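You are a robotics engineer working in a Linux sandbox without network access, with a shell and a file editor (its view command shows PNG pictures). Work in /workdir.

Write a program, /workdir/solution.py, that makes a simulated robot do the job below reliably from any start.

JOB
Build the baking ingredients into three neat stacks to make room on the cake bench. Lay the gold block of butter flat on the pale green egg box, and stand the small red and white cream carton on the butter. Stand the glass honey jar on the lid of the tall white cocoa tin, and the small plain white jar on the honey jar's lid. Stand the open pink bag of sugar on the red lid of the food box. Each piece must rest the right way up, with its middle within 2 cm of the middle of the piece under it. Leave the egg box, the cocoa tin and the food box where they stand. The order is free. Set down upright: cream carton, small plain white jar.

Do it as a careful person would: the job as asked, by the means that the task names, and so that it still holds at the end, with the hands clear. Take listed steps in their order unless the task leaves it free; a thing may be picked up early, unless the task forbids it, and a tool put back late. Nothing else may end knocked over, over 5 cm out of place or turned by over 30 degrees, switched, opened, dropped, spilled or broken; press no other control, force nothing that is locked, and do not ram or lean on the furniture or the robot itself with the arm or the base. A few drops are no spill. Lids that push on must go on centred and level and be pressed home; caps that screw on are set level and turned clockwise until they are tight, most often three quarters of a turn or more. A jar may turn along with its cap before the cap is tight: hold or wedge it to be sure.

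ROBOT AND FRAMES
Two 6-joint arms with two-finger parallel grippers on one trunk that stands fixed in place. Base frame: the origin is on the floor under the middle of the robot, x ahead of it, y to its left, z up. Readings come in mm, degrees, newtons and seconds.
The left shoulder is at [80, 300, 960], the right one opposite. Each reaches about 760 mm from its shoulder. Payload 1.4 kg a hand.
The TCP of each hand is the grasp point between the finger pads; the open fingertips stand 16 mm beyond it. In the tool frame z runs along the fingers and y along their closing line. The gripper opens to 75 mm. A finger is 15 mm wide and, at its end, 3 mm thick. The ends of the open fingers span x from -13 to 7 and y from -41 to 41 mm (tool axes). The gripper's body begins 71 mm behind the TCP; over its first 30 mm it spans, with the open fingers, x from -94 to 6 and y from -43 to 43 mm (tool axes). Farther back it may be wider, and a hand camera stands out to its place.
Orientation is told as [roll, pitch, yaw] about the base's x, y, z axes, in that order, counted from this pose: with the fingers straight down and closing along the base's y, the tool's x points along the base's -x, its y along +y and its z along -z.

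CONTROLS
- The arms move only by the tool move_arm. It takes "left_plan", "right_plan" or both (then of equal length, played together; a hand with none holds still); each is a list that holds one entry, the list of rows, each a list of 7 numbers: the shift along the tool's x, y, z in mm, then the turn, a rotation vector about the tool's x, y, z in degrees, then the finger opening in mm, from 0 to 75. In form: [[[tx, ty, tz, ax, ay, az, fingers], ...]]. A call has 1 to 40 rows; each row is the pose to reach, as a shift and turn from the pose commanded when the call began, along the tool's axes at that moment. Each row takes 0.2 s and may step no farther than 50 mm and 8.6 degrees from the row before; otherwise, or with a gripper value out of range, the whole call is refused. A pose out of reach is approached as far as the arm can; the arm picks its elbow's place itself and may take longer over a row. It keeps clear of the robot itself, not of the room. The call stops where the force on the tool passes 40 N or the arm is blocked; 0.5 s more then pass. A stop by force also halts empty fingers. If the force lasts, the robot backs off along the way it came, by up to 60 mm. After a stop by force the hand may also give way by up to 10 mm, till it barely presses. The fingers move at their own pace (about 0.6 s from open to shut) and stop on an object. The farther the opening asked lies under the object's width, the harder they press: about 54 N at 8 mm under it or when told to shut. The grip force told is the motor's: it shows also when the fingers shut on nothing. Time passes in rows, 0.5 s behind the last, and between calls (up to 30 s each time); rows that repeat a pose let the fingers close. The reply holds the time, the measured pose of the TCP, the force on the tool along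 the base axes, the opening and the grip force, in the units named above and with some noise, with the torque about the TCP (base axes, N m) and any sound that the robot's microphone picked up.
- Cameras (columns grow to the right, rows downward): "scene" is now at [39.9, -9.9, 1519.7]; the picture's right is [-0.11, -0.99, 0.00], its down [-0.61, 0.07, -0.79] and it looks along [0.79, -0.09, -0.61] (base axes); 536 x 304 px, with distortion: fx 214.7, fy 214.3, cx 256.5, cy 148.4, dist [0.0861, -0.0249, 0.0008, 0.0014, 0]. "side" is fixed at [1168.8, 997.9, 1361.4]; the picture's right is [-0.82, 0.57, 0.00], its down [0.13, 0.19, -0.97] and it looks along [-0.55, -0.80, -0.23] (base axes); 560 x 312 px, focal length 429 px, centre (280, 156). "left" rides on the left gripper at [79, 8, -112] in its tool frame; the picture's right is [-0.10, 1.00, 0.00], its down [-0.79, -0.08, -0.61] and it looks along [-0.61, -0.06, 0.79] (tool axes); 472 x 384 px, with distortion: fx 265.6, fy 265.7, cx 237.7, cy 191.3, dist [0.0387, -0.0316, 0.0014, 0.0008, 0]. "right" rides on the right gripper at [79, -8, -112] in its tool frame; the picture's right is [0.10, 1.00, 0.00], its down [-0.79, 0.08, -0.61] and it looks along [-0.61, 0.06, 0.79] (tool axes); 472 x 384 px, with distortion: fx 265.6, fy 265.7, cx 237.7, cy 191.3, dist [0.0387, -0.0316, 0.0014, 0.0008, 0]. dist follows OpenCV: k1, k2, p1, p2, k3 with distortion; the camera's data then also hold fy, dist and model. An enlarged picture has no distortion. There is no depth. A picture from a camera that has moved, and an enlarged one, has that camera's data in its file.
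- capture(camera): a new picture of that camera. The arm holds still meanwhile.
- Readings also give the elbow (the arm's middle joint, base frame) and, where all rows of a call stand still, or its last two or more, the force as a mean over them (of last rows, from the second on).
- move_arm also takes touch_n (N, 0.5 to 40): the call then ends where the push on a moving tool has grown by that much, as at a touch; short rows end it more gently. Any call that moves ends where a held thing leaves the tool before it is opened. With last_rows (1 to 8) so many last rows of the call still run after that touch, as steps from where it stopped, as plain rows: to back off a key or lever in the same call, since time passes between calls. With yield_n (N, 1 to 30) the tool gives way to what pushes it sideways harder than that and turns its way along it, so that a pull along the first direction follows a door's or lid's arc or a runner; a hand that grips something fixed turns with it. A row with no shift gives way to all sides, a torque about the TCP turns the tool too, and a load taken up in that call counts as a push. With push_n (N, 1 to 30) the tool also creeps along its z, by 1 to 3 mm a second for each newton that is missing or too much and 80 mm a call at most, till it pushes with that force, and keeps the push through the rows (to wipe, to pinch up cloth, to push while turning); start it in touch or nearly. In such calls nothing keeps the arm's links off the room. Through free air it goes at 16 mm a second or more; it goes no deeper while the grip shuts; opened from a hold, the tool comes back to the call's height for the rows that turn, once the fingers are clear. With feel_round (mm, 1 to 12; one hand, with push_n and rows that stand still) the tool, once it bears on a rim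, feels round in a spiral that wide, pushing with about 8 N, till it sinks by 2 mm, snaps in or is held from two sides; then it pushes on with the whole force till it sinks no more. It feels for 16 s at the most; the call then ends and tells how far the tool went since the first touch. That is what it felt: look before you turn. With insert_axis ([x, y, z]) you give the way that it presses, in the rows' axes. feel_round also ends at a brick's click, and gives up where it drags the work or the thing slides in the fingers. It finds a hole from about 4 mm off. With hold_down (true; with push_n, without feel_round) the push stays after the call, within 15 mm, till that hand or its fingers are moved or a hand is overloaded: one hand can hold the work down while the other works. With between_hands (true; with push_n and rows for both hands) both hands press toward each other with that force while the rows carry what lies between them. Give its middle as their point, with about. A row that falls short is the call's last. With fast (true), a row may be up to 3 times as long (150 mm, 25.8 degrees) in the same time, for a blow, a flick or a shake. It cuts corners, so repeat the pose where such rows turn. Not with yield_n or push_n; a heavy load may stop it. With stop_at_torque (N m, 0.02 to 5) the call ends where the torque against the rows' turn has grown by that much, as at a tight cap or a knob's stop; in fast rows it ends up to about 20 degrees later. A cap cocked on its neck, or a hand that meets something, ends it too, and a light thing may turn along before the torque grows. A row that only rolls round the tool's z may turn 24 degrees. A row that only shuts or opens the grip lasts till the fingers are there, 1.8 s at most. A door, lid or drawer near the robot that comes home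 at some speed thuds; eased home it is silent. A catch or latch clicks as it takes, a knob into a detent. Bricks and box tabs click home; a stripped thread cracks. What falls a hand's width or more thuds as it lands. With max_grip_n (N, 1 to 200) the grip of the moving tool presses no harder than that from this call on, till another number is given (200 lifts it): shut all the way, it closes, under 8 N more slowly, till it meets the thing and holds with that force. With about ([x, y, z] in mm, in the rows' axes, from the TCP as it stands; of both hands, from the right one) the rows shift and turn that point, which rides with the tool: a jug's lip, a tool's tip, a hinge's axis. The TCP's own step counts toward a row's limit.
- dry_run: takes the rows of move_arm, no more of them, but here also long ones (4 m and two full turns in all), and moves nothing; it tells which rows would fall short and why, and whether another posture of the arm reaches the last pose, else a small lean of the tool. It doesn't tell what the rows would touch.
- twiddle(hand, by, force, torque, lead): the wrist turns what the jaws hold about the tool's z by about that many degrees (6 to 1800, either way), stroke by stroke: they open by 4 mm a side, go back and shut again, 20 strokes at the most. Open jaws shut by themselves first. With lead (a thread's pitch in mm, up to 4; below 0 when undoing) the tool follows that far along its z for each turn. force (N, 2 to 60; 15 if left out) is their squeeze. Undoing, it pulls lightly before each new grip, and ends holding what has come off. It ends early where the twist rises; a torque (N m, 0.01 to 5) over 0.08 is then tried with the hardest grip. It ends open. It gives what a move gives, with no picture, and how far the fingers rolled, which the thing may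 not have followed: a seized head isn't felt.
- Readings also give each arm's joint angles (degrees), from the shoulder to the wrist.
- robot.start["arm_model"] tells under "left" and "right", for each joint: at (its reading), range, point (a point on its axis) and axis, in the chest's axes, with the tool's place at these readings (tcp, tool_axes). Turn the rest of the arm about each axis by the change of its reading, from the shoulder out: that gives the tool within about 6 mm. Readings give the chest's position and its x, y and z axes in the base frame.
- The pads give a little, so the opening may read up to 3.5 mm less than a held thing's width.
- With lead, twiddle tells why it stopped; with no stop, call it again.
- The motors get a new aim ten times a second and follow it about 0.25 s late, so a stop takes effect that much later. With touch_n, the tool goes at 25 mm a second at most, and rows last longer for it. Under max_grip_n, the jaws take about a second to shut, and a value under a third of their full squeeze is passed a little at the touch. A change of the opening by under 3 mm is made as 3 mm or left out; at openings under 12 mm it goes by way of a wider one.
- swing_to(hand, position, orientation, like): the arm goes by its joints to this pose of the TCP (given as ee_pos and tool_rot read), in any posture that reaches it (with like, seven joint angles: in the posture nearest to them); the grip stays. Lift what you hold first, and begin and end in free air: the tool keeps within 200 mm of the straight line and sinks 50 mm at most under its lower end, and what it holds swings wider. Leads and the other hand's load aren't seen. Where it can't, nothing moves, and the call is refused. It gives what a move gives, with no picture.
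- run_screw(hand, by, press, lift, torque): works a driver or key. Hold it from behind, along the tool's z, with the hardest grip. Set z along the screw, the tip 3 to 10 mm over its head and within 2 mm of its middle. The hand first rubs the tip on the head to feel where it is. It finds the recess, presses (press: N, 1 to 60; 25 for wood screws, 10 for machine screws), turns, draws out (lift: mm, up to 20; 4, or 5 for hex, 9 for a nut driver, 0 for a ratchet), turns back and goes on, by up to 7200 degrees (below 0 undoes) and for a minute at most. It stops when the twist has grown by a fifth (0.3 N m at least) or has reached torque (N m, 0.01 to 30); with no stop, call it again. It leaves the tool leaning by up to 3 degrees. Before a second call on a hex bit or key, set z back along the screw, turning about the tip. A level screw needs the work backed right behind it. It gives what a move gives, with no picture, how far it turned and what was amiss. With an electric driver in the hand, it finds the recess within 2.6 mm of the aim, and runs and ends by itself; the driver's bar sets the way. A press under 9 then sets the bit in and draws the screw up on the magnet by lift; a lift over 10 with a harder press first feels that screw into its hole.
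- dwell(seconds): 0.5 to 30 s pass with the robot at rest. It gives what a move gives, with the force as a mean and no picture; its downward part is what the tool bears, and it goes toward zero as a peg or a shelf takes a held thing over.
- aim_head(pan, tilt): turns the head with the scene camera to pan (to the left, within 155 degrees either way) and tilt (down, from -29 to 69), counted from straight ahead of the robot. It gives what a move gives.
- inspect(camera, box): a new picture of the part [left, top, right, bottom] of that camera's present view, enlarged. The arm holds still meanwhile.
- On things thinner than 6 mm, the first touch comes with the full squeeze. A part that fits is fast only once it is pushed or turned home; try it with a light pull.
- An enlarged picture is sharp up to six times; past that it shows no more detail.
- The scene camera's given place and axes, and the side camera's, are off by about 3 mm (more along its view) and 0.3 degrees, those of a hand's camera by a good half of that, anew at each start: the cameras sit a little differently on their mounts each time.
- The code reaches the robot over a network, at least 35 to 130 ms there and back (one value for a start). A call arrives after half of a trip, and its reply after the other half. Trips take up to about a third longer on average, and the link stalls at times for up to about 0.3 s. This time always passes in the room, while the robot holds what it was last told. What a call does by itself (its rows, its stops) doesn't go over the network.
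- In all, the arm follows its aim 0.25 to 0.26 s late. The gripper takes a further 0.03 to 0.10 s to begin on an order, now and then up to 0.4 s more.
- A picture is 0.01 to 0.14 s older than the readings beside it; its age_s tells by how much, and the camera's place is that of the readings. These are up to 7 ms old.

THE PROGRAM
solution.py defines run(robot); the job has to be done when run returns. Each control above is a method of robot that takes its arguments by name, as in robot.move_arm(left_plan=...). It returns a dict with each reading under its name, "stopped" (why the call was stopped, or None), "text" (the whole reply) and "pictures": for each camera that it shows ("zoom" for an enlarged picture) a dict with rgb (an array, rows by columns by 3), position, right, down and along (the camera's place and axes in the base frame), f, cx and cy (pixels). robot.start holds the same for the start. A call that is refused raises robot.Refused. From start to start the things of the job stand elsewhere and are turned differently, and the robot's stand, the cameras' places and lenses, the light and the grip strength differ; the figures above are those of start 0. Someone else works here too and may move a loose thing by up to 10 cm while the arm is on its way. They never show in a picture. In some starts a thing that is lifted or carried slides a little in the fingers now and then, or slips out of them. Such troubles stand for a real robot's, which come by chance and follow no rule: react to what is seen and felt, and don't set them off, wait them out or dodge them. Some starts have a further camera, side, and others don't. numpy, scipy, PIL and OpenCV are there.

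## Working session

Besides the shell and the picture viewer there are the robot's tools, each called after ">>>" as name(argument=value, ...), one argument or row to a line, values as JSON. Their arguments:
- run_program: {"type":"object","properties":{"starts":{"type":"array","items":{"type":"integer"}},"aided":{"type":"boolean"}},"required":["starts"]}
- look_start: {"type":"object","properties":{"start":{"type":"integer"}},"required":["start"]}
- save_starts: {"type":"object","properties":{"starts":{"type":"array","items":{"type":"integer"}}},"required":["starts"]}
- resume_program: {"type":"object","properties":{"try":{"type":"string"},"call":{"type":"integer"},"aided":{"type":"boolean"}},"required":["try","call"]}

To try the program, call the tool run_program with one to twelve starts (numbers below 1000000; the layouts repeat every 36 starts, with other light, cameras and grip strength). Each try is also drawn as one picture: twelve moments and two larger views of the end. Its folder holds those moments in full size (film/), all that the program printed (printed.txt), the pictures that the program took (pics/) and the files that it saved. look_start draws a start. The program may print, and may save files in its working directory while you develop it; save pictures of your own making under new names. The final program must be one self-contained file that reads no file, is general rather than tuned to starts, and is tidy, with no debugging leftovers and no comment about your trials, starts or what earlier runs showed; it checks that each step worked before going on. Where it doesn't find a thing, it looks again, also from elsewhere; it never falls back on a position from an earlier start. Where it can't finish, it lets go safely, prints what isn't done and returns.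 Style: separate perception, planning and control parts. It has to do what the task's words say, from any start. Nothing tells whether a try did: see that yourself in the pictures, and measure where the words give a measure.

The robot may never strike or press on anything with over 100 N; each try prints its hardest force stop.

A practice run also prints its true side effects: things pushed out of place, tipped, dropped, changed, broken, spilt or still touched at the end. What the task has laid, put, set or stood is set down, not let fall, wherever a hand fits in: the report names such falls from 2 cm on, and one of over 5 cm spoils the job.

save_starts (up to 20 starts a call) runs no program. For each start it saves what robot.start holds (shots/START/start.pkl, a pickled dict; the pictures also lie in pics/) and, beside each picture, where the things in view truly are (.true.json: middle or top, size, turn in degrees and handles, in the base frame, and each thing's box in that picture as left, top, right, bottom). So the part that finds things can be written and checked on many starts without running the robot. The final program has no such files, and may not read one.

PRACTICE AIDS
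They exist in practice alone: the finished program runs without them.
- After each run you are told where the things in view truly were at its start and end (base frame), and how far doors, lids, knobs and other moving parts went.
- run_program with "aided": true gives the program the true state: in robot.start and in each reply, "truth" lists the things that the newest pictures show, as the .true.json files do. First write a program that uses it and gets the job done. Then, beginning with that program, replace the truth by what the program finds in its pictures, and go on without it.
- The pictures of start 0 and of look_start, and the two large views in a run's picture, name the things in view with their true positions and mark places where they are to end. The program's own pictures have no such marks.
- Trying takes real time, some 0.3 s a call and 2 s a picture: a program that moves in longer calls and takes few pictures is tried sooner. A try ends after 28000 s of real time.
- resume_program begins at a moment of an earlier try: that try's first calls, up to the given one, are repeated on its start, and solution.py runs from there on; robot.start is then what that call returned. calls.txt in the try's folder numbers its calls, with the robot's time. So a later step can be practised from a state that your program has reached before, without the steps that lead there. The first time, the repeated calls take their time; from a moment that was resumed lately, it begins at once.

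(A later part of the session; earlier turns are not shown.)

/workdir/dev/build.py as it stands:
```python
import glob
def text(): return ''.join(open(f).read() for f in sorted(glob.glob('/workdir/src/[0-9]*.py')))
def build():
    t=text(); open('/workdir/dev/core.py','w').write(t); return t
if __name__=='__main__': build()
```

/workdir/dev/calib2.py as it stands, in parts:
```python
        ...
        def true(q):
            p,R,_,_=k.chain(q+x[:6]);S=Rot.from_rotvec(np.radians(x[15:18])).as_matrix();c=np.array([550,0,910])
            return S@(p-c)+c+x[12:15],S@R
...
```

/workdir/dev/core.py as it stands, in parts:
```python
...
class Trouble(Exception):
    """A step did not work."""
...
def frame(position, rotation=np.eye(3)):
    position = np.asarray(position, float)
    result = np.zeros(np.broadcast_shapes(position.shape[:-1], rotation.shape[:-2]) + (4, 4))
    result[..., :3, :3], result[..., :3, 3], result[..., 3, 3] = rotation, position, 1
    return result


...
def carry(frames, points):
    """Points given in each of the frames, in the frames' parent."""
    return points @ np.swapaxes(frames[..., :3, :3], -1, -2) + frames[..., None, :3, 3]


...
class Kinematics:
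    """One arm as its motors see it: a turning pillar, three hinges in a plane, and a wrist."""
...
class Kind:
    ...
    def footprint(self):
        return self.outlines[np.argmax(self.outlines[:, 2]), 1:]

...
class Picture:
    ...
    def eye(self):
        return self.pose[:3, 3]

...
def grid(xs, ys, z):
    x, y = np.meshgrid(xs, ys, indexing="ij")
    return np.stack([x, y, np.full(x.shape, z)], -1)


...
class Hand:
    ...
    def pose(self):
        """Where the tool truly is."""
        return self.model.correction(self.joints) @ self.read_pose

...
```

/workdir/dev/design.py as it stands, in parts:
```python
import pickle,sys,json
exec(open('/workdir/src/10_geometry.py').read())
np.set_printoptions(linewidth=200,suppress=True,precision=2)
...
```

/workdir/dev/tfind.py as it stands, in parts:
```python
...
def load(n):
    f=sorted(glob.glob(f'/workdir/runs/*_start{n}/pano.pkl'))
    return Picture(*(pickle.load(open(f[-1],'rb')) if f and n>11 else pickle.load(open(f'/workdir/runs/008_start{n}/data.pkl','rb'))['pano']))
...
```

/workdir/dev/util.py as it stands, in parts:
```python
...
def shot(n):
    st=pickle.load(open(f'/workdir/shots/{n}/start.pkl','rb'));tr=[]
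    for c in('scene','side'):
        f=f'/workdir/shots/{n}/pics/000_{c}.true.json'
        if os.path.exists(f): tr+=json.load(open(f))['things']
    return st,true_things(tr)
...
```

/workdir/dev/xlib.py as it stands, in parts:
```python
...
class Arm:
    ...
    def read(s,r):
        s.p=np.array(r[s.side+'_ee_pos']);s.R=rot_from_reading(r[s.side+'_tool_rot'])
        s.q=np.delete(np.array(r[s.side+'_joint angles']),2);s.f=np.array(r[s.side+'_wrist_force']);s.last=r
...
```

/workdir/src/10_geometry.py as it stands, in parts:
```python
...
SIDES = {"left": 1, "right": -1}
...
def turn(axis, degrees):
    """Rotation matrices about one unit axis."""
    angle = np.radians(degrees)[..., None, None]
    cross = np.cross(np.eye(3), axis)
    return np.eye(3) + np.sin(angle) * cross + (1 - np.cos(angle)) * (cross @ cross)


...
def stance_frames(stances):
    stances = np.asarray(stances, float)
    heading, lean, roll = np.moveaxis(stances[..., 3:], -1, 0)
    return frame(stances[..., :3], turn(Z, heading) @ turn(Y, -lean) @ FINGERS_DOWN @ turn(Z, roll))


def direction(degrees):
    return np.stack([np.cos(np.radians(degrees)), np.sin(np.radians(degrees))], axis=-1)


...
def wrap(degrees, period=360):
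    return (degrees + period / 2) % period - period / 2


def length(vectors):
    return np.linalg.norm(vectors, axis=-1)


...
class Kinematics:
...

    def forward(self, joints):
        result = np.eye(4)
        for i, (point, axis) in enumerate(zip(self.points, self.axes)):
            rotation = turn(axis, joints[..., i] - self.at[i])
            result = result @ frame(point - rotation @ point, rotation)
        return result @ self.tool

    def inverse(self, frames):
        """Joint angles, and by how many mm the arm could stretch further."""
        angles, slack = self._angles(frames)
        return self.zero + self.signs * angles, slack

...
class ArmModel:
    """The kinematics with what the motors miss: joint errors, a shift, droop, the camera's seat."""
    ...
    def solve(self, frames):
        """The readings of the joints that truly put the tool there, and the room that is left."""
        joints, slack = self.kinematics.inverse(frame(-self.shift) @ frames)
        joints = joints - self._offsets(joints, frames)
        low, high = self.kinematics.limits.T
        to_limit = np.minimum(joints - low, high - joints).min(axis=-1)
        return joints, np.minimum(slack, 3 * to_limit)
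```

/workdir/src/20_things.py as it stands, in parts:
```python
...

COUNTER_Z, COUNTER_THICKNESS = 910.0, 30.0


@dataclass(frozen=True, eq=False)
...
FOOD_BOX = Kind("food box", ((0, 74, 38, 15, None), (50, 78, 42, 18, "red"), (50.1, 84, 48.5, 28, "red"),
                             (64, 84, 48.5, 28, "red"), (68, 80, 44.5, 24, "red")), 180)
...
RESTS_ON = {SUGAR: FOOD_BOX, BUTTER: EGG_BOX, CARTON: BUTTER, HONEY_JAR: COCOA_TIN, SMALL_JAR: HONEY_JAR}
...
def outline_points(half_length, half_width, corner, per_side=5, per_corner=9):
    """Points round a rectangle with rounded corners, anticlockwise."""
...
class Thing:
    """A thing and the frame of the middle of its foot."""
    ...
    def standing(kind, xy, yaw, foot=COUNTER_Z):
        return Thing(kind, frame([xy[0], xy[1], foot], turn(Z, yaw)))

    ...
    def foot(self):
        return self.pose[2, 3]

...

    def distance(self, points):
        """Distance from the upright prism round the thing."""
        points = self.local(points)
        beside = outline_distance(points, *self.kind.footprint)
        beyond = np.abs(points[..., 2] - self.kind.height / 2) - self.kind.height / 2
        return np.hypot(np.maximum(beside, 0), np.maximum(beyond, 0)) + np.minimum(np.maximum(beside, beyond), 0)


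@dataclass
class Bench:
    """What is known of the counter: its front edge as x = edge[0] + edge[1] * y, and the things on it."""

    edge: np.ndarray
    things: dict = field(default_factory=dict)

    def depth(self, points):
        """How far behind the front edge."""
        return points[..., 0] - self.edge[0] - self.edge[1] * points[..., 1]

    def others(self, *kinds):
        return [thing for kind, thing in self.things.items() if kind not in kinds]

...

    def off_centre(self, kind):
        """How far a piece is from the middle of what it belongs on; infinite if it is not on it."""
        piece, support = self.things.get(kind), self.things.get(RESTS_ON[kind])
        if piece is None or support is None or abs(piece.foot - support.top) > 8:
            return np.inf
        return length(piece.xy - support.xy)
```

View /workdir/tmp/m.png

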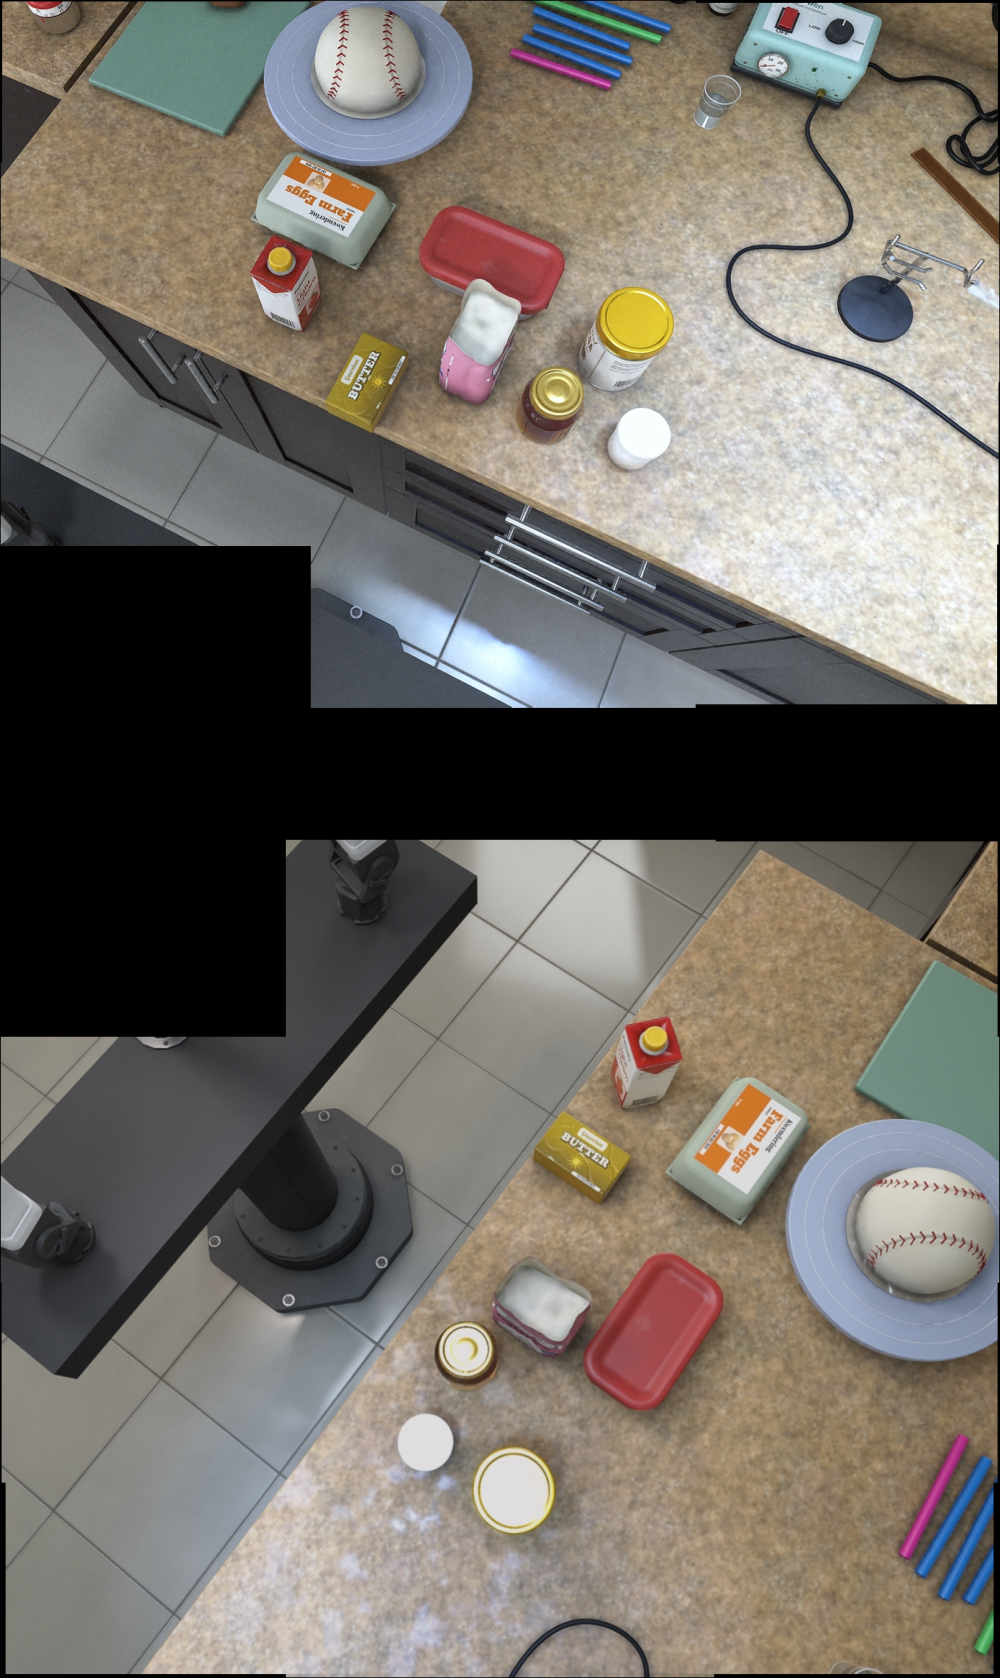

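```bash
cd /workdir/dev; cat > /tmp/v.py <<'E'
import sys; sys.path.insert(0,'/workdir/dev')
from util import *
st,T=shot(0)
K=Kinematics(st['arm_model']['left'],frame(st['chest position'],np.array(st['chest axes']).T))
print(K.points,K.axes,K.crossing,K.links,K.at,K.zero,K.signs,K.shoulder,K.pillar,sep='\n')
print(carry(np.linalg.inv(K.tool),K.points))
print(json.load(open('/workdir/shots/0/pics/000_scene.true.json'))['things'][:30])
E
timeout 200 python3 /tmp/v.py; ls /workdir/runs/009_start4 /workdir/runs/009_start4/film
```

```text
[[  59.9  300.   919.2]
 [  79.9  299.9  960.1]
 [ 115.9  299.7 1221.6]
 [ 349.1  298.5 1125.4]
 [ 388.8  298.3 1051.5]
 [ 349.3  298.6 1016.1]]
[[ 0.    0.   -1.  ]
 [ 0.01  1.    0.  ]
 [ 0.01  1.    0.  ]
 [ 0.01  1.    0.  ]
 [ 1.   -0.01  0.  ]
 [-0.   -0.    1.  ]]
[[ -43.94    0.02 -166.39]]
[263.97 252.27  74.  ]
[  0.3    7.84 118.36  53.66  90.2   -0.28]
[  0.     0.02  13.76 166.23  90.    -0.  ]
[-1.  1.  1.  1.  1.  1.]
[960.1  20. ]
[ 59.9 300. ]
[[ 245.71   -1.84  -34.93]
 [ 225.6    -1.6   -75.78]
 [ 188.94   -0.53 -337.18]
 [ -44.02    0.27 -240.39]
 [ -83.53    0.21 -166.39]
 [ -43.94   -0.01 -131.09]]
[{'name': 'butter pack', 'centre': [515.0, 21.0, 930.0], 'size': [100.0, 62.0, 40.0], 'yaw': 0.0, 'tilt': 0, 'foot_top_z': [910.0, 950.0], 'box': [221, 185, 241, 217]}, {'name': 'egg box', 'centre': [551.0, 128.0, 945.0], 'size': [156.0, 106.0, 70.0], 'yaw': 0.0, 'tilt': 0, 'foot_top_z': [910.0, 980.0], 'box': [180, 171, 216, 216]}, {'name': 'light cream carton', 'centre': [563.0, 272.0, 976.0], 'size': [57.0, 57.0, 133.0], 'yaw': 133.0, 'tilt': 0, 'foot_top_z': [910.0, 1043.0], 'box': [135, 167, 170, 209]}, {'name': 'honey jar', 'centre': [541.0, -211.0, 958.0], 'size': [70.0, 70.0, 96.0], 'yaw': -40.0, 'tilt': 0, 'foot_top_z':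 [910.0, 1006.0], 'box': [286, 175, 308, 199]}, {'name': 'lid', 'centre': [677.0, -300.0, 1030.0], 'size': [86.0, 86.0, 18.0], 'yaw': 132.0, 'tilt': 0, 'foot_top_z': [1021.0, 1039.0], 'box': [302, 135, 324, 151]}, {'name': 'small jar', 'centre': [580.0, -330.0, 943.0], 'size': [52.0, 51.0, 67.0], 'yaw': -90.0, 'tilt': 0, 'foot_top_z': [910.0, 977.0], 'box': [317, 172, 329, 187]}, {'name': 'lid', 'centre': [541.0, -211.0, 1002.0], 'size': [60.0, 59.0, 14.0], 'yaw': -40.0, 'tilt': 0, 'foot_top_z': [995.0, 1009.0], 'box': [290, 167, 308, 182]}, {'name': 'bag of sugar', 'centre': [526.0, -85.0, 979.0], 'size': [91.0, 64.0, 138.0], 'yaw': 0.0, 'tilt': 0, 'foot_top_z': [910.0, 1048.0], 'box': [252, 159, 274, 209]}, {'name': 'lid', 'centre': [710.0, -90.0, 969.0], 'size': [170.0, 98.0, 17.0], 'yaw': -90.0, 'tilt': 0, 'foot_top_z': [961.0, 978.0], 'box': [236, 144, 279, 163]}, {'name': 'jar lid', 'centre': [580.0, -330.0, 973.0], 'size': [58.0, 58.0, 12.0], 'yaw': -90.0, 'tilt': 0, 'foot_top_z': [967.0, 980.0]}, {'name': 'cocoa tin', 'centre': [677.0, -300.0, 973.0], 'size': [78.0, 78.0, 126.0], 'yaw': 132.0, 'tilt': 0, 'foot_top_z': [910.0, 1036.0], 'box': [299, 145, 322, 172]}, {'name': 'lid', 'centre': [563.0, 272.0, 1041.0], 'size': [27.0, 27.0, 11.0], 'yaw': 133.0, 'tilt': 0, 'foot_top_z': [1035.0, 1046.0], 'box': [143, 169, 153, 177]}, {'name': 'top tool unit drawer', 'centre': [712.0, -335.0, 780.0], 'handles': [[467.0, -335.0, 798.0]], 'moves': 'slides', 'axis': [-1.0, 0.0, 0.0], 'now': 0.0, 'shut_open': [0.0, 475.0], 'box': [249, 206, 387, 236]}, {'name': 'food box', 'centre': [710.0, -90.0, 940.0], 'size': [162.0, 90.0, 61.0], 'yaw': -90.0, 'tilt': 0, 'foot_top_z': [910.0, 971.0], 'box': [240, 161, 276, 171]}, {'name': 'second tool unit drawer', 'centre': [712.0, -335.0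, 636.0], 'handles': [[467.0, -335.0, 654.0]], 'moves': 'slides', 'axis': [-1.0, 0.0, 0.0], 'now': 0.0, 'shut_open': [0.0, 475.0], 'box': [249, 220, 387, 255]}, {'name': 'left tin cupboard door', 'centre': [514.0, 414.0, 511.0], 'handles': [[467.0, 301.0, 748.0]], 'moves': 'turns', 'axis': [0.0, 0.0, -1.0], 'pivot': [505.0, 562.0, 510.0], 'now': 0.0, 'shut_open': [0.0, 108.0], 'box': [75, 228, 196, 310]}]
/workdir/runs/009_start4:
calls.txt
data.pkl
film
film.png
log.txt
pics
printed.txt
solution.py

/workdir/runs/009_start4/film:
00_0s.png
01_20s.png
02_38s.png
03_55s.png
04_72s.png
05_89s.png
06_104s.png
07_125s.png
08_155s.png
09_185s.png
10_219s.png
11_247s.png
```

```bash
cd /workdir; python3 - <<'E'
import re
p='src/10_geometry.py';s=open(p).read()
old=s[s.index("    def forward(self, joints):"):s.index("    def inverse(self, frames):")]
new='''    def _chain(self, joints):
        """How each link has moved from the model's posture."""
        moves = []
        for i, (point, axis) in enumerate(zip(self.points, self.axes)):
            rotation = turn(axis, joints[..., i] - self.at[i])
            moves.append(frame(point - rotation @ point, rotation))
        return list(itertools.accumulate(moves, np.matmul))

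    def forward(self, joints):
        return self._chain(joints)[-1] @ self.tool

    def skeleton(self, joints):
        """Where the joints are."""
        return np.concatenate([carry(link, point[None]) for link, point in zip(self._chain(joints), self.points)], -2)

'''
s=s.replace(old,new);open(p,'w').write(s)
p='src/20_things.py';s=open(p).read()
old=s[s.index("    def others(self, *kinds):"):s.index("    def off_centre")]
new='''    def distance(self, points):
        """Distance from the counter or the nearest thing."""
        counter = np.hypot(np.minimum(self.depth(points), 0), np.maximum(points[..., 2] - COUNTER_Z, 0))
        return np.min([counter] + [thing.distance(points) for thing in self.things.values()], axis=0)

    def others(self, *kinds):
        return [thing for kind, thing in self.things.items() if kind not in kinds]

    def with_thing(self, thing):
        return Bench(self.edge, {**self.things, thing.kind: thing})

    def without(self, *kinds):
        return Bench(self.edge, {thing.kind: thing for thing in self.others(*kinds)})

'''
s=s.replace(old,new)
s+='''
    def is_stacked(self, kind):
        """Whether a thing is a stack's base, or stands well on the finished part of its stack."""
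        if kind not in RESTS_ON:
            return kind in self.things
        return self.off_centre(kind) < WELL_CENTRED and self.is_stacked(RESTS_ON[kind])

    def is_covered(self, kind):
        thing = self.things[kind]
        return any(thing.distance(other.pose[:3, 3]) < 8 and other.foot > thing.foot + 20 for other in self.others(kind))
'''
s=s.replace("COUNTER_Z, COUNTER_THICKNESS = 910.0, 30.0\n","COUNTER_Z, COUNTER_THICKNESS = 910.0, 30.0\nWELL_CENTRED = 13.0\n")
open(p,'w').write(s)
E
cat > src/60_planning.py <<'E'


# ======================================================================================
# Planning: the room that an arm takes
# ======================================================================================

WIDE_OPEN, STANDOFF, LIFT = 75.0, 80.0, 30.0

# Spheres as (x, y, z, radius) in the left tool's frame; a finger's y counts from its pad.
FINGER = np.array([(x, y, z, radius) for xs, y, z, radius in (
    ((-11, 5), 1.5, 14, 2.5), ((-14, 5), 3.5, 0, 4), ((-25, -10, 2), 6, -20, 6.5),
    ((-55, -25, 0), 12, -45, 12), ((-78, -50, -25, -2), 24, -65, 13)) for x in xs])
PALM = np.array([(x, y, -75, 17) for x in (-78, -45, -10) for y in (-30, 0, 30)]
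                + [(-44, 0, -110, 30), (-44, 0, -150, 30), (15, 0, -120, 8), (35, 0, -120, 8), (55, 4, -120, 8),
                   (85, 8, -120, 18)])
ARM_SHARES = np.array([np.interp(np.arange(6), [at - 1, at, at + 1], [0, 1, 0])
                       for at in np.r_[1:3:1 / 6, 3, 3.5]])
ARM_RADIUS = 45.0


def arm_spheres(model, frames, joints, opening=WIDE_OPEN):
    """Centres and radii of spheres that cover an arm and its hand."""
    finger = FINGER + [0, opening / 2, 0, 0]
    hand = np.concatenate([finger, finger * [1, -1, 1, 1], PALM * [1, np.sign(model.kinematics.pillar[1]), 1, 1]])
    arm = ARM_SHARES @ model.kinematics.skeleton(joints) + model.shift
    return np.concatenate([carry(frames, hand[:, :3]), arm], -2), np.r_[hand[:, 3], [ARM_RADIUS] * len(ARM_SHARES)]


def hull_points(thing):
    outline = outline_points(*thing.kind.footprint, 3, 3)
    return carry(thing.pose, np.array([(x, y, z) for x, y in outline for z in (0, thing.kind.height / 2)]))


def margins(model, stances, bench, load=None):
    """For each stance the gap to the bench and its things, the reach to spare, and the joints.

    A load is a thing placed in the tool's frame.
    """
    frames = stance_frames(stances)
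    joints, room = model.solve(frames)
    gaps, fine = np.zeros(room.shape), room > 0
    centres, radii = arm_spheres(model, frames[fine], joints[fine])
    if load is not None:
        centres = np.concatenate([centres, carry(frames[fine], hull_points(load))], -2)
        radii = np.pad(radii, (0, centres.shape[-2] - len(radii)))
    gaps[fine] = (bench.distance(centres) - radii).min(axis=-1)
    return gaps, room, joints


def shifted(stances, back=0.0, up=0.0):
    """Stances drawn back along the fingers and raised."""
    return stances + np.pad(up * Z - back * stance_frames(stances)[..., :3, 2], [(0, 0)] * (np.ndim(stances) - 1) + [(0, 3)])


def on_side(side, stances):
    """Stances of the left hand, mirrored for the right one."""
    return np.array(stances, float) * np.array([1, SIDES[side]])[[0, 1, 0, 1, 0, 1]]


def stance_distance(a, b):
    return np.maximum(length(b[..., :3] - a[..., :3]), 5.5 * length(b[..., 3:] - a[..., 3:]))


PARKED = (130, 520, 1030, 60, 10, 0)
SIGHTING_STANCES = ((270, 280, 1070, 25, 50, 90), (260, 180, 1250, -30, 65, 90), (490, 200, 1170, -40, 70, 90),
                    (380, 250, 1130, -10, 30, 0), (520, 170, 1145, -45, 52, -90), (480, 280, 1200, 15, 45, -70),
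                    (440, 380, 1210, 0, 75, -95))


# ======================================================================================
# Planning: grips and their order
# ======================================================================================

LEANS = np.r_[0:40:10, 40:101:5]
HEADINGS = np.arange(-102.0, 103, 6)
LEAST_GAP, LEAST_ROOM = 3.0, 8.0


@dataclass(frozen=True, eq=False)
class Move:
    """One piece taken from where it stands to a goal, by one hand."""

    side: str
    piece: Thing
    goal: Thing
    grip: np.ndarray  # height over the piece's foot, distance back from its middle, lean
    pick: np.ndarray
    place: np.ndarray
    cost: float


def grip_stances(foot, grips, headings):
    """Stances for each grip and heading at a piece with its foot at this point."""
    height, back, lean, heading = np.broadcast_arrays(*grips.T[..., None], headings)
    xy = foot[:2] - back[..., None] * direction(heading)
    return np.stack([xy[..., 0], xy[..., 1], foot[2] + height, heading, lean, 0 * lean], -1)


def grips_for(kind):
    """The grips at which the palm and the camera stay clear of the piece."""
    grips = np.array(list(itertools.product(kind.grip_heights, kind.grip_backs, LEANS)), float)
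    piece = Thing(kind, np.eye(4))
    palms = carry(stance_frames(grip_stances(np.zeros(3), grips, 0)[:, 0]), PALM[:, :3])
    return grips[(piece.distance(palms) - PALM[:, 3]).min(axis=-1) > 5]


def grip_costs(model, stances, bench):
    """How hard it is to come to each stance along the fingers and to lift from it; infinite if it can't be done."""
    gap, room, joints = margins(model, stances, bench)
    for back, up in ((0, LIFT), (STANDOFF, 0), (STANDOFF * 0.6, 0), (STANDOFF * 0.3, 0)):
        fine = (gap > LEAST_GAP) & (room > LEAST_ROOM)
        more_gap, more_room, _ = margins(model, shifted(stances[fine], back, up), bench)
        gap[fine], room[fine] = np.minimum(gap[fine], more_gap), np.minimum(room[fine], more_room)
    costs = (np.maximum(15 - gap, 0) / 4) ** 2 + (np.maximum(40 - room, 0) / 14) ** 2
    costs += ((joints[..., 4] - 90) / 35) ** 2 + (joints[..., 5] / 60) ** 2
    return np.where((gap > LEAST_GAP) & (room > LEAST_ROOM), costs, np.inf)


def best_stances(model, foot, grips, headings, bench):
    """For each grip its best stance at a foot point, and the cost of that."""
    stances = grip_stances(foot, grips, headings)
    costs = grip_costs(model, stances, bench)
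    best = np.arange(len(grips)), np.argmin(costs, axis=1)
    return stances[best], costs[best]


def top_middle(thing):
    return np.r_[thing.xy, thing.top]


class Planner:
    """Chooses the hand, the grip and the order, and sets pieces aside where that is needed."""

    def __init__(self, models):
        self.models = models

    def picks(self, bench, kind):
        """The ways to take a piece: for each hand its grips, their stances and their costs."""
        piece, grips = bench.things[kind], grips_for(kind)
        headings = wrap(piece.yaw + np.arange(0, 360, kind.symmetry)) if kind.symmetry else HEADINGS
        result = {}
        for side, model in self.models.items():
            stances, costs = best_stances(model, piece.pose[:3, 3], grips, headings, bench.without(kind))
            costs += (grips[:, 1] / 14) ** 2 + ((grips[:, 0] - kind.grip_heights[0]) / 15) ** 2
            fine = np.isfinite(costs)
            if fine.any():
                result[side] = grips[fine], stances[fine], costs[fine]
        return result

    def move(self, bench, kind, foot, picks=None):
        """The best way to bring a piece's foot to a point, or None."""
        moves = []
        for side, (grips, stances, costs) in (self.picks(bench, kind) if picks is None else picks).items():
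            places, more = best_stances(self.models[side], foot, grips, HEADINGS, bench.without(kind))
            i = np.argmin(costs + more)
            goal = Thing.standing(kind, foot, places[i, 3], foot[2])
            moves.append(Move(side, bench.things[kind], goal, grips[i], stances[i], places[i], costs[i] + more[i]))
        return min((move for move in moves if np.isfinite(move.cost)), key=lambda move: move.cost, default=None)

    def stacking(self, bench, kind):
        return self.move(bench, kind, top_middle(bench.things[RESTS_ON[kind]]))

    @staticmethod
    def due(bench):
        """The pieces that are free to be put on a support that is ready for them."""
        return [kind for kind, support in RESTS_ON.items()
                if kind in bench.things and not bench.is_stacked(kind) and not bench.is_covered(kind)
                and bench.is_stacked(support)]

    def sequence(self, bench):
        """The cheapest of the longest rows of stacking moves."""
        rows = {frozenset(): (0.0, [], bench)}
        while True:
            longer = {}
            for done, (cost, moves, state) in rows.items():
                for move in filter(None, (self.stacking(state, kind) for kind in self.due(state))):
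                    key = done | {move.piece.kind}
                    if cost + move.cost < longer.get(key, [np.inf])[0]:
                        longer[key] = cost + move.cost, moves + [move], state.with_thing(move.goal)
            if not longer or len(done) == len(RESTS_ON):
                return min(rows.values(), key=lambda row: row[0])[1]
            rows = longer
E
cat > dev/tplan.py <<'E'
from util import *
def setup(n):
    st,T=shot(n);chest=frame(st['chest position'],np.array(st['chest axes']).T)
    return Planner({s:ArmModel(Kinematics(st['arm_model'][s],chest)) for s in SIDES}),Bench(np.array([T[FOOD_BOX].xy[0]-235,0]),T)
def say(m): return f'{m.piece.kind.name[:3]}:{m.side[0]} h{m.grip[0]:.0f} b{m.grip[1]:.0f} L{m.grip[2]:.0f} {m.pick[3]:.0f}>{m.place[3]:.0f} c{m.cost:.1f}'
if __name__=='__main__':
  for n in map(int,sys.argv[1:]):
    P,B=setup(n);t=time.time();S=P.sequence(B)
    print(n,len(S),' | '.join(map(say,S)),'%.1fs'%(time.time()-t),flush=True)
E
cd dev; timeout 550 python3 tplan.py $(seq 0 23)
```

```text
0 5 hon:r h91 b0 L80 12>0 c0.0 | bag:r h70 b0 L85 0>18 c1.0 | but:l h26 b20 L80 0>-18 c11.3 | cre:l h70 b0 L65 -47>-18 c2.3 | sma:r h35 b0 L80 -6>0 c2.8 1.9s
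1 5 hon:r h91 b0 L60 24>-6 c0.0 | bag:r h70 b0 L85 0>24 c1.9 | but:r h26 b10 L75 0>42 c8.0 | cre:l h70 b0 L65 -19>-18 c0.4 | sma:r h35 b0 L70 0>-6 c0.0 1.5s
2 5 hon:r h91 b0 L70 18>6 c0.0 | bag:r h80 b10 L70 0>18 c1.7 | but:l h26 b20 L80 0>-42 c5.1 | cre:l h70 b0 L65 -44>-12 c0.8 | sma:r h35 b0 L75 -6>6 c0.0 1.9s
3 5 hon:r h91 b0 L70 18>12 c0.0 | sma:r h35 b0 L75 0>12 c0.0 | bag:r h70 b0 L85 0>24 c1.8 | but:l h26 b10 L65 0>-60 c4.9 | cre:l h70 b0 L65 -39>-12 c0.6 2.6s
4 5 but:l h26 b0 L50 0>-12 c3.7 | hon:r h91 b0 L60 18>6 c0.0 | sma:r h35 b0 L70 0>6 c0.0 | bag:r h70 b10 L75 0>24 c1.7 | cre:l h70 b0 L65 1>-12 c0.5 2.5s
5 5 bag:r h70 b10 L75 0>18 c1.4 | but:r h26 b10 L80 0>36 c3.4 | cre:l h70 b0 L70 33>-18 c2.5 | hon:r h91 b0 L75 12>6 c0.0 | sma:r h35 b0 L80 -6>6 c1.5 2.2s
6 5 but:l h26 b20 L80 0>-54 c11.4 | cre:l h70 b0 L70 0>0 c0.0 | hon:r h91 b0 L85 24>12 c0.0 | bag:l h70 b18 L80 0>-24 c3.9 | sma:r h35 b0 L85 0>12 c9.7 1.1s
7 5 hon:r h91 b0 L65 24>6 c0.0 | sma:r h35 b0 L75 0>6 c0.0 | but:l h26 b0 L80 0>-36 c2.9 | bag:r h70 b0 L85 0>24 c1.7 | cre:l h70 b0 L65 -32>-12 c0.1 3.3s
8 5 hon:r h91 b0 L75 18>6 c0.0 | bag:r h70 b0 L85 0>24 c1.3 | but:l h26 b0 L55 0>-12 c2.9 | cre:l h70 b0 L65 -19>-12 c0.3 | sma:r h35 b0 L75 0>6 c0.7 2.9s
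9 5 but:l h26 b0 L80 0>48 c4.3 | cre:l h70 b0 L70 -41>-6 c2.0 | hon:r h91 b0 L80 36>6 c0.8 | sma:r h35 b0 L80 0>6 c4.3 | bag:l h70 b18 L80 0>-24 c4.7 1.4s
10 5 bag:r h70 b10 L90 0>30 c4.0 | but:l h26 b0 L60 0>30 c3.3 | cre:l h70 b0 L65 -42>-6 c2.0 | hon:r h91 b0 L80 12>12 c0.1 | sma:r h35 b0 L80 0>12 c3.3 2.5s
11 5 hon:r h91 b0 L80 18>-6 c0.0 | bag:r h70 b0 L90 0>24 c1.1 | but:l h26 b20 L85 0>0 c20.0 | cre:l h70 b0 L65 -16>0 c0.0 | sma:r h35 b0 L80 0>-6 c3.1 1.0s
12 5 hon:r h91 b0 L65 12>-6 c0.0 | bag:r h70 b10 L75 0>18 c1.9 | but:l h26 b0 L60 0>-12 c2.6 | cre:l h70 b0 L65 6>-18 c0.5 | sma:r h35 b0 L70 -6>-6 c0.0 3.6s
13 5 bag:r h70 b0 L85 0>18 c1.0 | but:l h26 b0 L50 0>-30 c3.8 | cre:r h70 b0 L95 21>42 c1.3 | hon:r h91 b0 L75 12>0 c0.0 | sma:r h35 b0 L80 -6>0 c1.7 1.4s
14 5 but:l h26 b0 L75 0>-30 c2.2 | hon:r h91 b0 L75 24>12 c0.0 | cre:l h70 b0 L65 -50>0 c2.2 | sma:r h35 b0 L80 0>12 c1.9 | bag:l h70 b0 L85 0>-24 c1.7 3.1s
15 5 bag:r h70 b10 L90 0>24 c2.0 | but:l h26 b0 L50 0>-12 c3.8 | hon:r h91 b0 L80 12>12 c0.4 | cre:l h70 b0 L65 -46>0 c2.2 | sma:r h35 b0 L85 0>12 c9.2 1.1s
16 5 bag:r h70 b0 L90 0>6 c1.7 | but:l h26 b0 L80 0>-48 c4.1 | cre:l h70 b0 L75 -2>0 c0.0 | hon:r h91 b0 L80 12>0 c0.1 | sma:r h35 b0 L80 0>0 c6.2 2.1s
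17 5 bag:r h70 b0 L85 0>24 c1.1 | but:l h26 b10 L80 0>-48 c4.2 | hon:r h91 b0 L75 12>6 c0.0 | cre:l h70 b0 L65 31>-6 c2.5 | sma:r h35 b0 L80 0>6 c1.6 2.7s
18 5 hon:r h91 b0 L80 60>0 c5.3 | bag:r h70 b0 L85 0>18 c0.5 | but:r h26 b0 L80 0>42 c1.5 | cre:l h70 b0 L65 -10>-18 c0.1 | sma:r h35 b0 L80 -6>0 c4.1 3.0s
19 5 bag:l h70 b0 L85 0>-24 c1.7 | but:l h26 b20 L55 0>-24 c5.6 | hon:r h91 b0 L80 18>12 c0.0 | sma:r h35 b0 L80 0>12 c4.5 | cre:l h70 b0 L65 -20>0 c0.5 2.7s
20 5 bag:r h70 b10 L80 0>18 c1.0 | but:l h26 b20 L75 0>24 c6.1 | hon:r h91 b0 L85 6>-6 c0.0 | sma:r h35 b0 L80 -6>-6 c6.3 | cre:l h70 b0 L85 -2>-12 c0.2 1.0s
21 5 bag:l h70 b10 L90 0>-24 c1.8 | but:l h26 b10 L50 0>12 c3.8 | cre:l h70 b0 L70 13>0 c0.0 | hon:r h91 b0 L80 18>0 c0.0 | sma:r h35 b0 L80 0>0 c3.5 1.9s
22 5 but:l h26 b0 L55 0>24 c10.8 | hon:r h91 b0 L90 18>12 c0.0 | sma:r h35 b0 L85 0>12 c12.6 | bag:l h70 b10 L85 0>-24 c2.7 | cre:l h70 b0 L75 8>0 c0.0 2.0s
23 3 hon:r h91 b0 L70 18>-6 c0.0 | bag:r h70 b0 L85 0>24 c1.6 | sma:r h35 b0 L75 0>-6 c0.0 0.8s
```

```bash
cd /workdir; python3 - <<'E'
p='src/60_planning.py';s=open(p).read()
s=s[:s.index("    def sequence(self, bench):")]
s+='''    def sequence(self, bench):
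        """The cheapest of the longest rows of stacking moves."""
        rows = {frozenset(): (0.0, [], bench)}
        for _ in RESTS_ON:
            longer = {}
            for done, (cost, moves, state) in rows.items():
                for move in filter(None, (self.stacking(state, kind) for kind in self.due(state))):
                    key = done | {move.piece.kind}
                    if cost + move.cost < longer.get(key, [np.inf])[0]:
                        longer[key] = cost + move.cost, moves + [move], state.with_thing(move.goal)
            if not longer:
                break
            rows = longer
        return min(rows.values(), key=lambda row: row[0])[1]

    def detour(self, bench):
        """The cheapest move that sets a piece aside and so makes a stacking move possible, with the cost of both."""
        options = []
        for kind in RESTS_ON:
            if kind not in bench.things or bench.is_stacked(kind) or bench.is_covered(kind):
                continue
            picks, rest = self.picks(bench, kind), bench.without(kind)
            helped = [other for other in self.due(bench) if other is kind or other in self.due(rest) and self.stacking(rest, other)]
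            for spot in free_spots(bench, kind) if picks and helped else ():
                move = self.move(bench, kind, spot, picks)
                for after in filter(None, (self.stacking(bench.with_thing(move.goal), other) for other in helped if move)):
                    options.append((move.cost + after.cost + length(move.goal.xy - move.piece.xy) / 150, move))
        return min(options, key=lambda option: option[0], default=(np.inf, None))

    def next_move(self, bench):
        moves = self.sequence(bench)
        if moves and moves[0].cost < self.TIGHT:
            return moves[0]
        cost, detour = self.detour(bench)
        return moves[0] if moves and moves[0].cost < cost + 3 else detour


def free_spots(bench, kind):
    """Points on the counter's bare front strip, among the things, with room for a piece."""
    ys = [thing.xy[1] for thing in bench.things.values()]
    radius = length(kind.footprint[:2])
    spots = grid(kind.footprint[0] + np.array([18, 65]), np.arange(min(ys) - 120, max(ys) + 100, 40), COUNTER_Z).reshape(-1, 3)
    spots[:, 0] += bench.edge[0] + bench.edge[1] * spots[:, 1]
    room = np.min([thing.distance(spots + 10 * Z) for thing in bench.others(kind)], axis=0)
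    return spots[(room > radius + 15) & (length(spots[:, :2] - bench.things[kind].xy) > 20)]


# ======================================================================================
# Planning: routes
# ======================================================================================

SAFE_GAP = 25.0


def leg_costs(model, starts, ends, bench, load, ends_of_route):
    """The cost of straight legs; infinite where they come too near to something.

    A load is kept low and over the counter.
    """
    shares = np.linspace(0, 1, 21)[:, None]
    stances = starts[..., None, :] * (1 - shares) + ends[..., None, :] * shares
    gaps, room, _ = margins(model, stances, bench, load)
    fine = True
    for found, wanted, at_ends in zip((gaps, room), (SAFE_GAP, 20.0), margins(model, ends_of_route, bench, load)):
        eased = at_ends - 2 + 0.15 * stance_distance(stances[..., None, :], ends_of_route)
        fine &= (found > np.minimum(wanted, eased.min(axis=-1))).all(axis=-1)
    weights = 1 + np.maximum(2 * SAFE_GAP - gaps, 0) / SAFE_GAP
    if load is not None:
        feet = carry(stance_frames(stances), load.pose[None, :3, 3])[..., 0, :]
        weights += np.maximum(40 - bench.depth(feet), 0) / 10 + (feet[..., 2] - COUNTER_Z) / 200
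    return np.where(fine, stance_distance(starts, ends) * weights.mean(axis=-1), np.inf)


def route(model, start, goal, bench, load=None):
    """Stances that lead to the goal clear of everything; a load stays level."""
    ends = np.array([start, goal], float)
    random = np.random.default_rng(0)
    count = 400
    vias = start + (goal - start) * np.clip(random.uniform(-0.4, 1.4, (count, 1)), 0, 1)
    scale = random.uniform(0, 1, (count, 1))
    vias[:, :4] += scale * random.uniform([-200, -100, 0, -20], [40, 100, 260, 20], (count, 4)) * (random.random((count, 4)) < 0.7)
    if load is None:
        vias[:, 4] += scale[:, 0] * random.uniform(-15, 30, count)
    gaps, room, _ = margins(model, vias, bench, load)
    vias = np.concatenate([ends, vias[(gaps > 10) & (room > 10)][:70]])
    first, last = (leg_costs(model, *legs, bench, load, ends) for legs in ((ends[0], vias), (vias, ends[1])))
    options = [(cost, [via]) for cost, via in zip(first + last, vias)]
    guesses = first[:, None] + 2 * stance_distance(vias[:, None], vias) + last
    i, j = np.unravel_index(np.argsort(guesses, axis=None)[:150], guesses.shape)
    middle = leg_costs(model, vias[i], vias[j], bench, load, ends)
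    options += [(cost + 30, list(vias[pair])) for cost, *pair in zip(first[i] + middle + last[j], i, j)]
    cost, stops = min(options, key=lambda option: option[0])
    if not np.isfinite(cost):
        raise Trouble("there is no clear way")
    return [stop for stop in stops if stance_distance(stop, ends).min() > 0] + [ends[1]]
'''
s=s.replace('''    """Chooses the hand, the grip and the order, and sets pieces aside where that is needed."""
''','''    """Chooses the hand, the grip and the order, and sets pieces aside where that is needed."""

    TIGHT = 14.0  # the cost above which a detour is weighed up
''')
open(p,'w').write(s)
E
cat > dev/tplan2.py <<'E'
from tplan import *
def displaced(B,rng):
    for _ in range(200):
        k=list(RESTS_ON)[rng.integers(5)];t=B.things[k];xy=t.xy+direction(rng.uniform(0,360))*rng.uniform(40,100)
        n=Thing.standing(k,xy,t.yaw+rng.uniform(-20,20));H=hull_points(n)
        if B.depth(H).min()>0 and min(o.distance(H).min() for o in B.others(k))>10: return B.with_thing(n),k
    return B,None
def simulate(P,B,routes=True):
    out=[]
    for _ in range(9):
        if all(B.is_stacked(k) for k in RESTS_ON): return out,True
        m=P.next_move(B)
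        if m is None: return out,False
        s=say(m)+('' if m.goal.foot>915 else f' PARK{m.goal.xy.round()}');k=m.piece.kind;M=P.models[m.side];home=on_side(m.side,PARKED)
        load=Thing(k,np.linalg.inv(stance_frames(m.pick))@m.piece.pose);A=B.with_thing(m.goal)
        if routes:
            s+=' r'
            for a,b,bb,l in((home,shifted(m.pick,STANDOFF),B,None),(shifted(m.pick,0,LIFT),shifted(m.place,0,LIFT),B.without(k),load),(shifted(m.place,STANDOFF),home,A,None)):
                try: s+=str(len(route(M,a,b,bb,l)))
                except Trouble: s+='X'
        out.append(s);B=A
    return out,False
if __name__=='__main__':
  seed=int(sys.argv[1])
  for n in map(int,sys.argv[2:]):
    P,B=setup(n);t=time.time();k=None
    if seed: B,k=displaced(B,np.random.default_rng(seed*100+n))
    out,ok=simulate(P,B)
    odd=[o for o in out if 'X' in o or 'PARK' in o or float(o.split(' c')[-1].split()[0])>12]
    print(n,k and k.name[:4],'ok' if ok else 'FAIL',len(out),''.join(o[-3:]+' ' for o in out),' | '.join(odd),'%.0fs'%(time.time()-t),flush=True)
E
cd dev; export OMP_NUM_THREADS=1 OPENBLAS_NUM_THREADS=1; python3 build.py; (timeout 550 python3 tplan2.py 0 $(seq 0 23) > /tmp/a.txt 2>&1 &  sleep 2; timeout 550 python3 tplan2.py 1 $(seq 0 23) > /tmp/b.txt 2>&1; wait); cat /tmp/a.txt /tmp/b.txt
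```

```text
0 None ok 5 222 222 232 232 222   5s
1 None ok 5 222 222 232 232 222   6s
2 None ok 5 222 222 2X2 222 222  but:l h26 b20 L80 0>-42 c5.1 r2X2 6s
3 None ok 5 222 222 232 222 222   8s
4 None ok 5 2X2 222 232 222 222  but:l h26 b0 L50 0>-12 c3.7 r2X2 8s
5 None ok 5 222 222 222 222 222   5s
6 None ok 5 2X2 222 222 222 222  but:l h26 b20 L80 0>-54 c11.4 r2X2 4s
7 None ok 5 222 222 2X2 222 222  but:l h26 b0 L80 0>-36 c2.9 r2X2 6s
8 None ok 5 222 232 232 222 222   8s
9 None ok 5 223 232 222 222 222   5s
10 None ok 5 222 232 222 222 222   6s
11 None FAIL 9 232 232 212 212 212 212 212 212 212  sma:r h35 b0 L40 0>0 c0.0 PARK[ 569. -297.] r212 | sma:r h35 b0 L30 0>-6 c0.0 PARK[ 569. -337.] r212 | sma:r h35 b0 L30 -6>0 c0.0 PARK[ 569. -297.] r212 | sma:r h35 b0 L30 0>-6 c0.0 PARK[ 569. -337.] r212 | sma:r h35 b0 L30 -6>0 c0.0 PARK[ 569. -297.] r212 | sma:r h35 b0 L30 0>-6 c0.0 PARK[ 569. -337.] r212 | sma:r h35 b0 L30 -6>0 c0.0 PARK[ 569. -297.] r212 76s
12 None ok 5 232 232 222 232 222   9s
13 None ok 5 232 2X2 222 222 222  but:l h26 b0 L50 0>-30 c3.8 r2X2 6s
14 None ok 5 2X2 222 222 222 222  but:l h26 b0 L75 0>-30 c2.2 r2X2 6s
15 None ok 5 222 2X2 222 222 222  but:l h26 b0 L50 0>-12 c3.8 r2X2 4s
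16 None ok 5 222 2X2 232 222 222  but:l h26 b0 L80 0>-48 c4.1 r2X2 5s
17 None ok 5 222 2X2 222 222 222  but:l h26 b10 L80 0>-48 c4.2 r2X2 6s
18 None ok 5 222 222 232 232 222   9s
19 None ok 5 222 2X2 222 222 222  but:l h26 b20 L55 0>-24 c5.6 r2X2 7s
20 None ok 5 232 222 222 232 222   5s
21 None ok 5 222 222 222 222 222   6s
22 None ok 5 222 222 222 222 232  sma:r h35 b0 L85 0>12 c12.6 r232 7s
23 None ok 6 232 222 222 232 232 222  cre:l h70 b0 L65 -18>-42 c0.0 PARK[470. -51.] r232 10s
0 smal ok 5 232 222 232 232 222   6s
1 bag  ok 5 222 222 232 232 222   7s
2 smal ok 6 222 222 2X2 222 222 222  but:l h26 b20 L80 0>-42 c5.1 r2X2 | sma:r h35 b0 L55 24>-6 c0.8 PARK[ 519. -332.] r222 11s
3 crea ok 5 222 222 2X2 222 222  but:l h26 b20 L40 0>-12 c6.5 r2X2 6s
4 hone ok 5 222 232 2X2 222 222  but:l h26 b0 L50 0>-12 c3.7 r2X2 7s
5 hone ok 5 222 222 222 232 222   6s
6 crea ok 6 222 222 222 232 232 222  cre:l h70 b0 L65 -1>6 c0.0 PARK[520. 370.] r222 16s
7 smal ok 5 2X2 232 222 222 222  but:l h26 b0 L80 0>-36 c2.9 r2X2 9s
8 bag  ok 5 222 222 232 222 222   8s
9 butt ok 5 223 232 222 222 222   5s
10 crea ok 5 2X2 222 222 222 222  but:l h26 b0 L60 0>-18 c2.3 r2X2 8s
11 crea ok 5 232 232 2X2 222 222  but:l h26 b0 L75 0>-24 c1.8 r2X2 5s
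12 crea ok 5 232 232 222 222 222   9s
13 butt ok 5 222 2X2 222 222 222  but:l h26 b0 L50 4>-30 c3.7 r2X2 6s
14 butt ok 5 222 2X2 222 222 222  but:l h26 b0 L70 -0>-30 c2.0 r2X2 6s
15 crea ok 5 222 2X2 222 222 222  but:l h26 b10 L70 0>-30 c2.7 r2X2 5s
16 smal ok 5 222 2X2 232 232 222  but:l h26 b0 L80 0>-48 c4.1 r2X2 6s
17 smal ok 5 222 2X2 222 222 222  but:l h26 b10 L80 0>-48 c4.2 r2X2 7s
18 smal ok 5 222 232 232 222 222   7s
19 smal ok 5 222 2X2 222 222 222  but:l h26 b20 L55 0>-24 c5.6 r2X2 6s
20 smal ok 5 232 222 222 222 222   5s
21 butt ok 5 232 222 222 222 222   5s
22 smal ok 6 222 222 222 222 222 222  sma:r h35 b0 L45 12>30 c0.0 PARK[522. -14.] r222 7s
23 bag  ok 6 222 232 222 232 232 222  cre:l h70 b0 L65 -18>-42 c0.0 PARK[470. -51.] r232 7s
```

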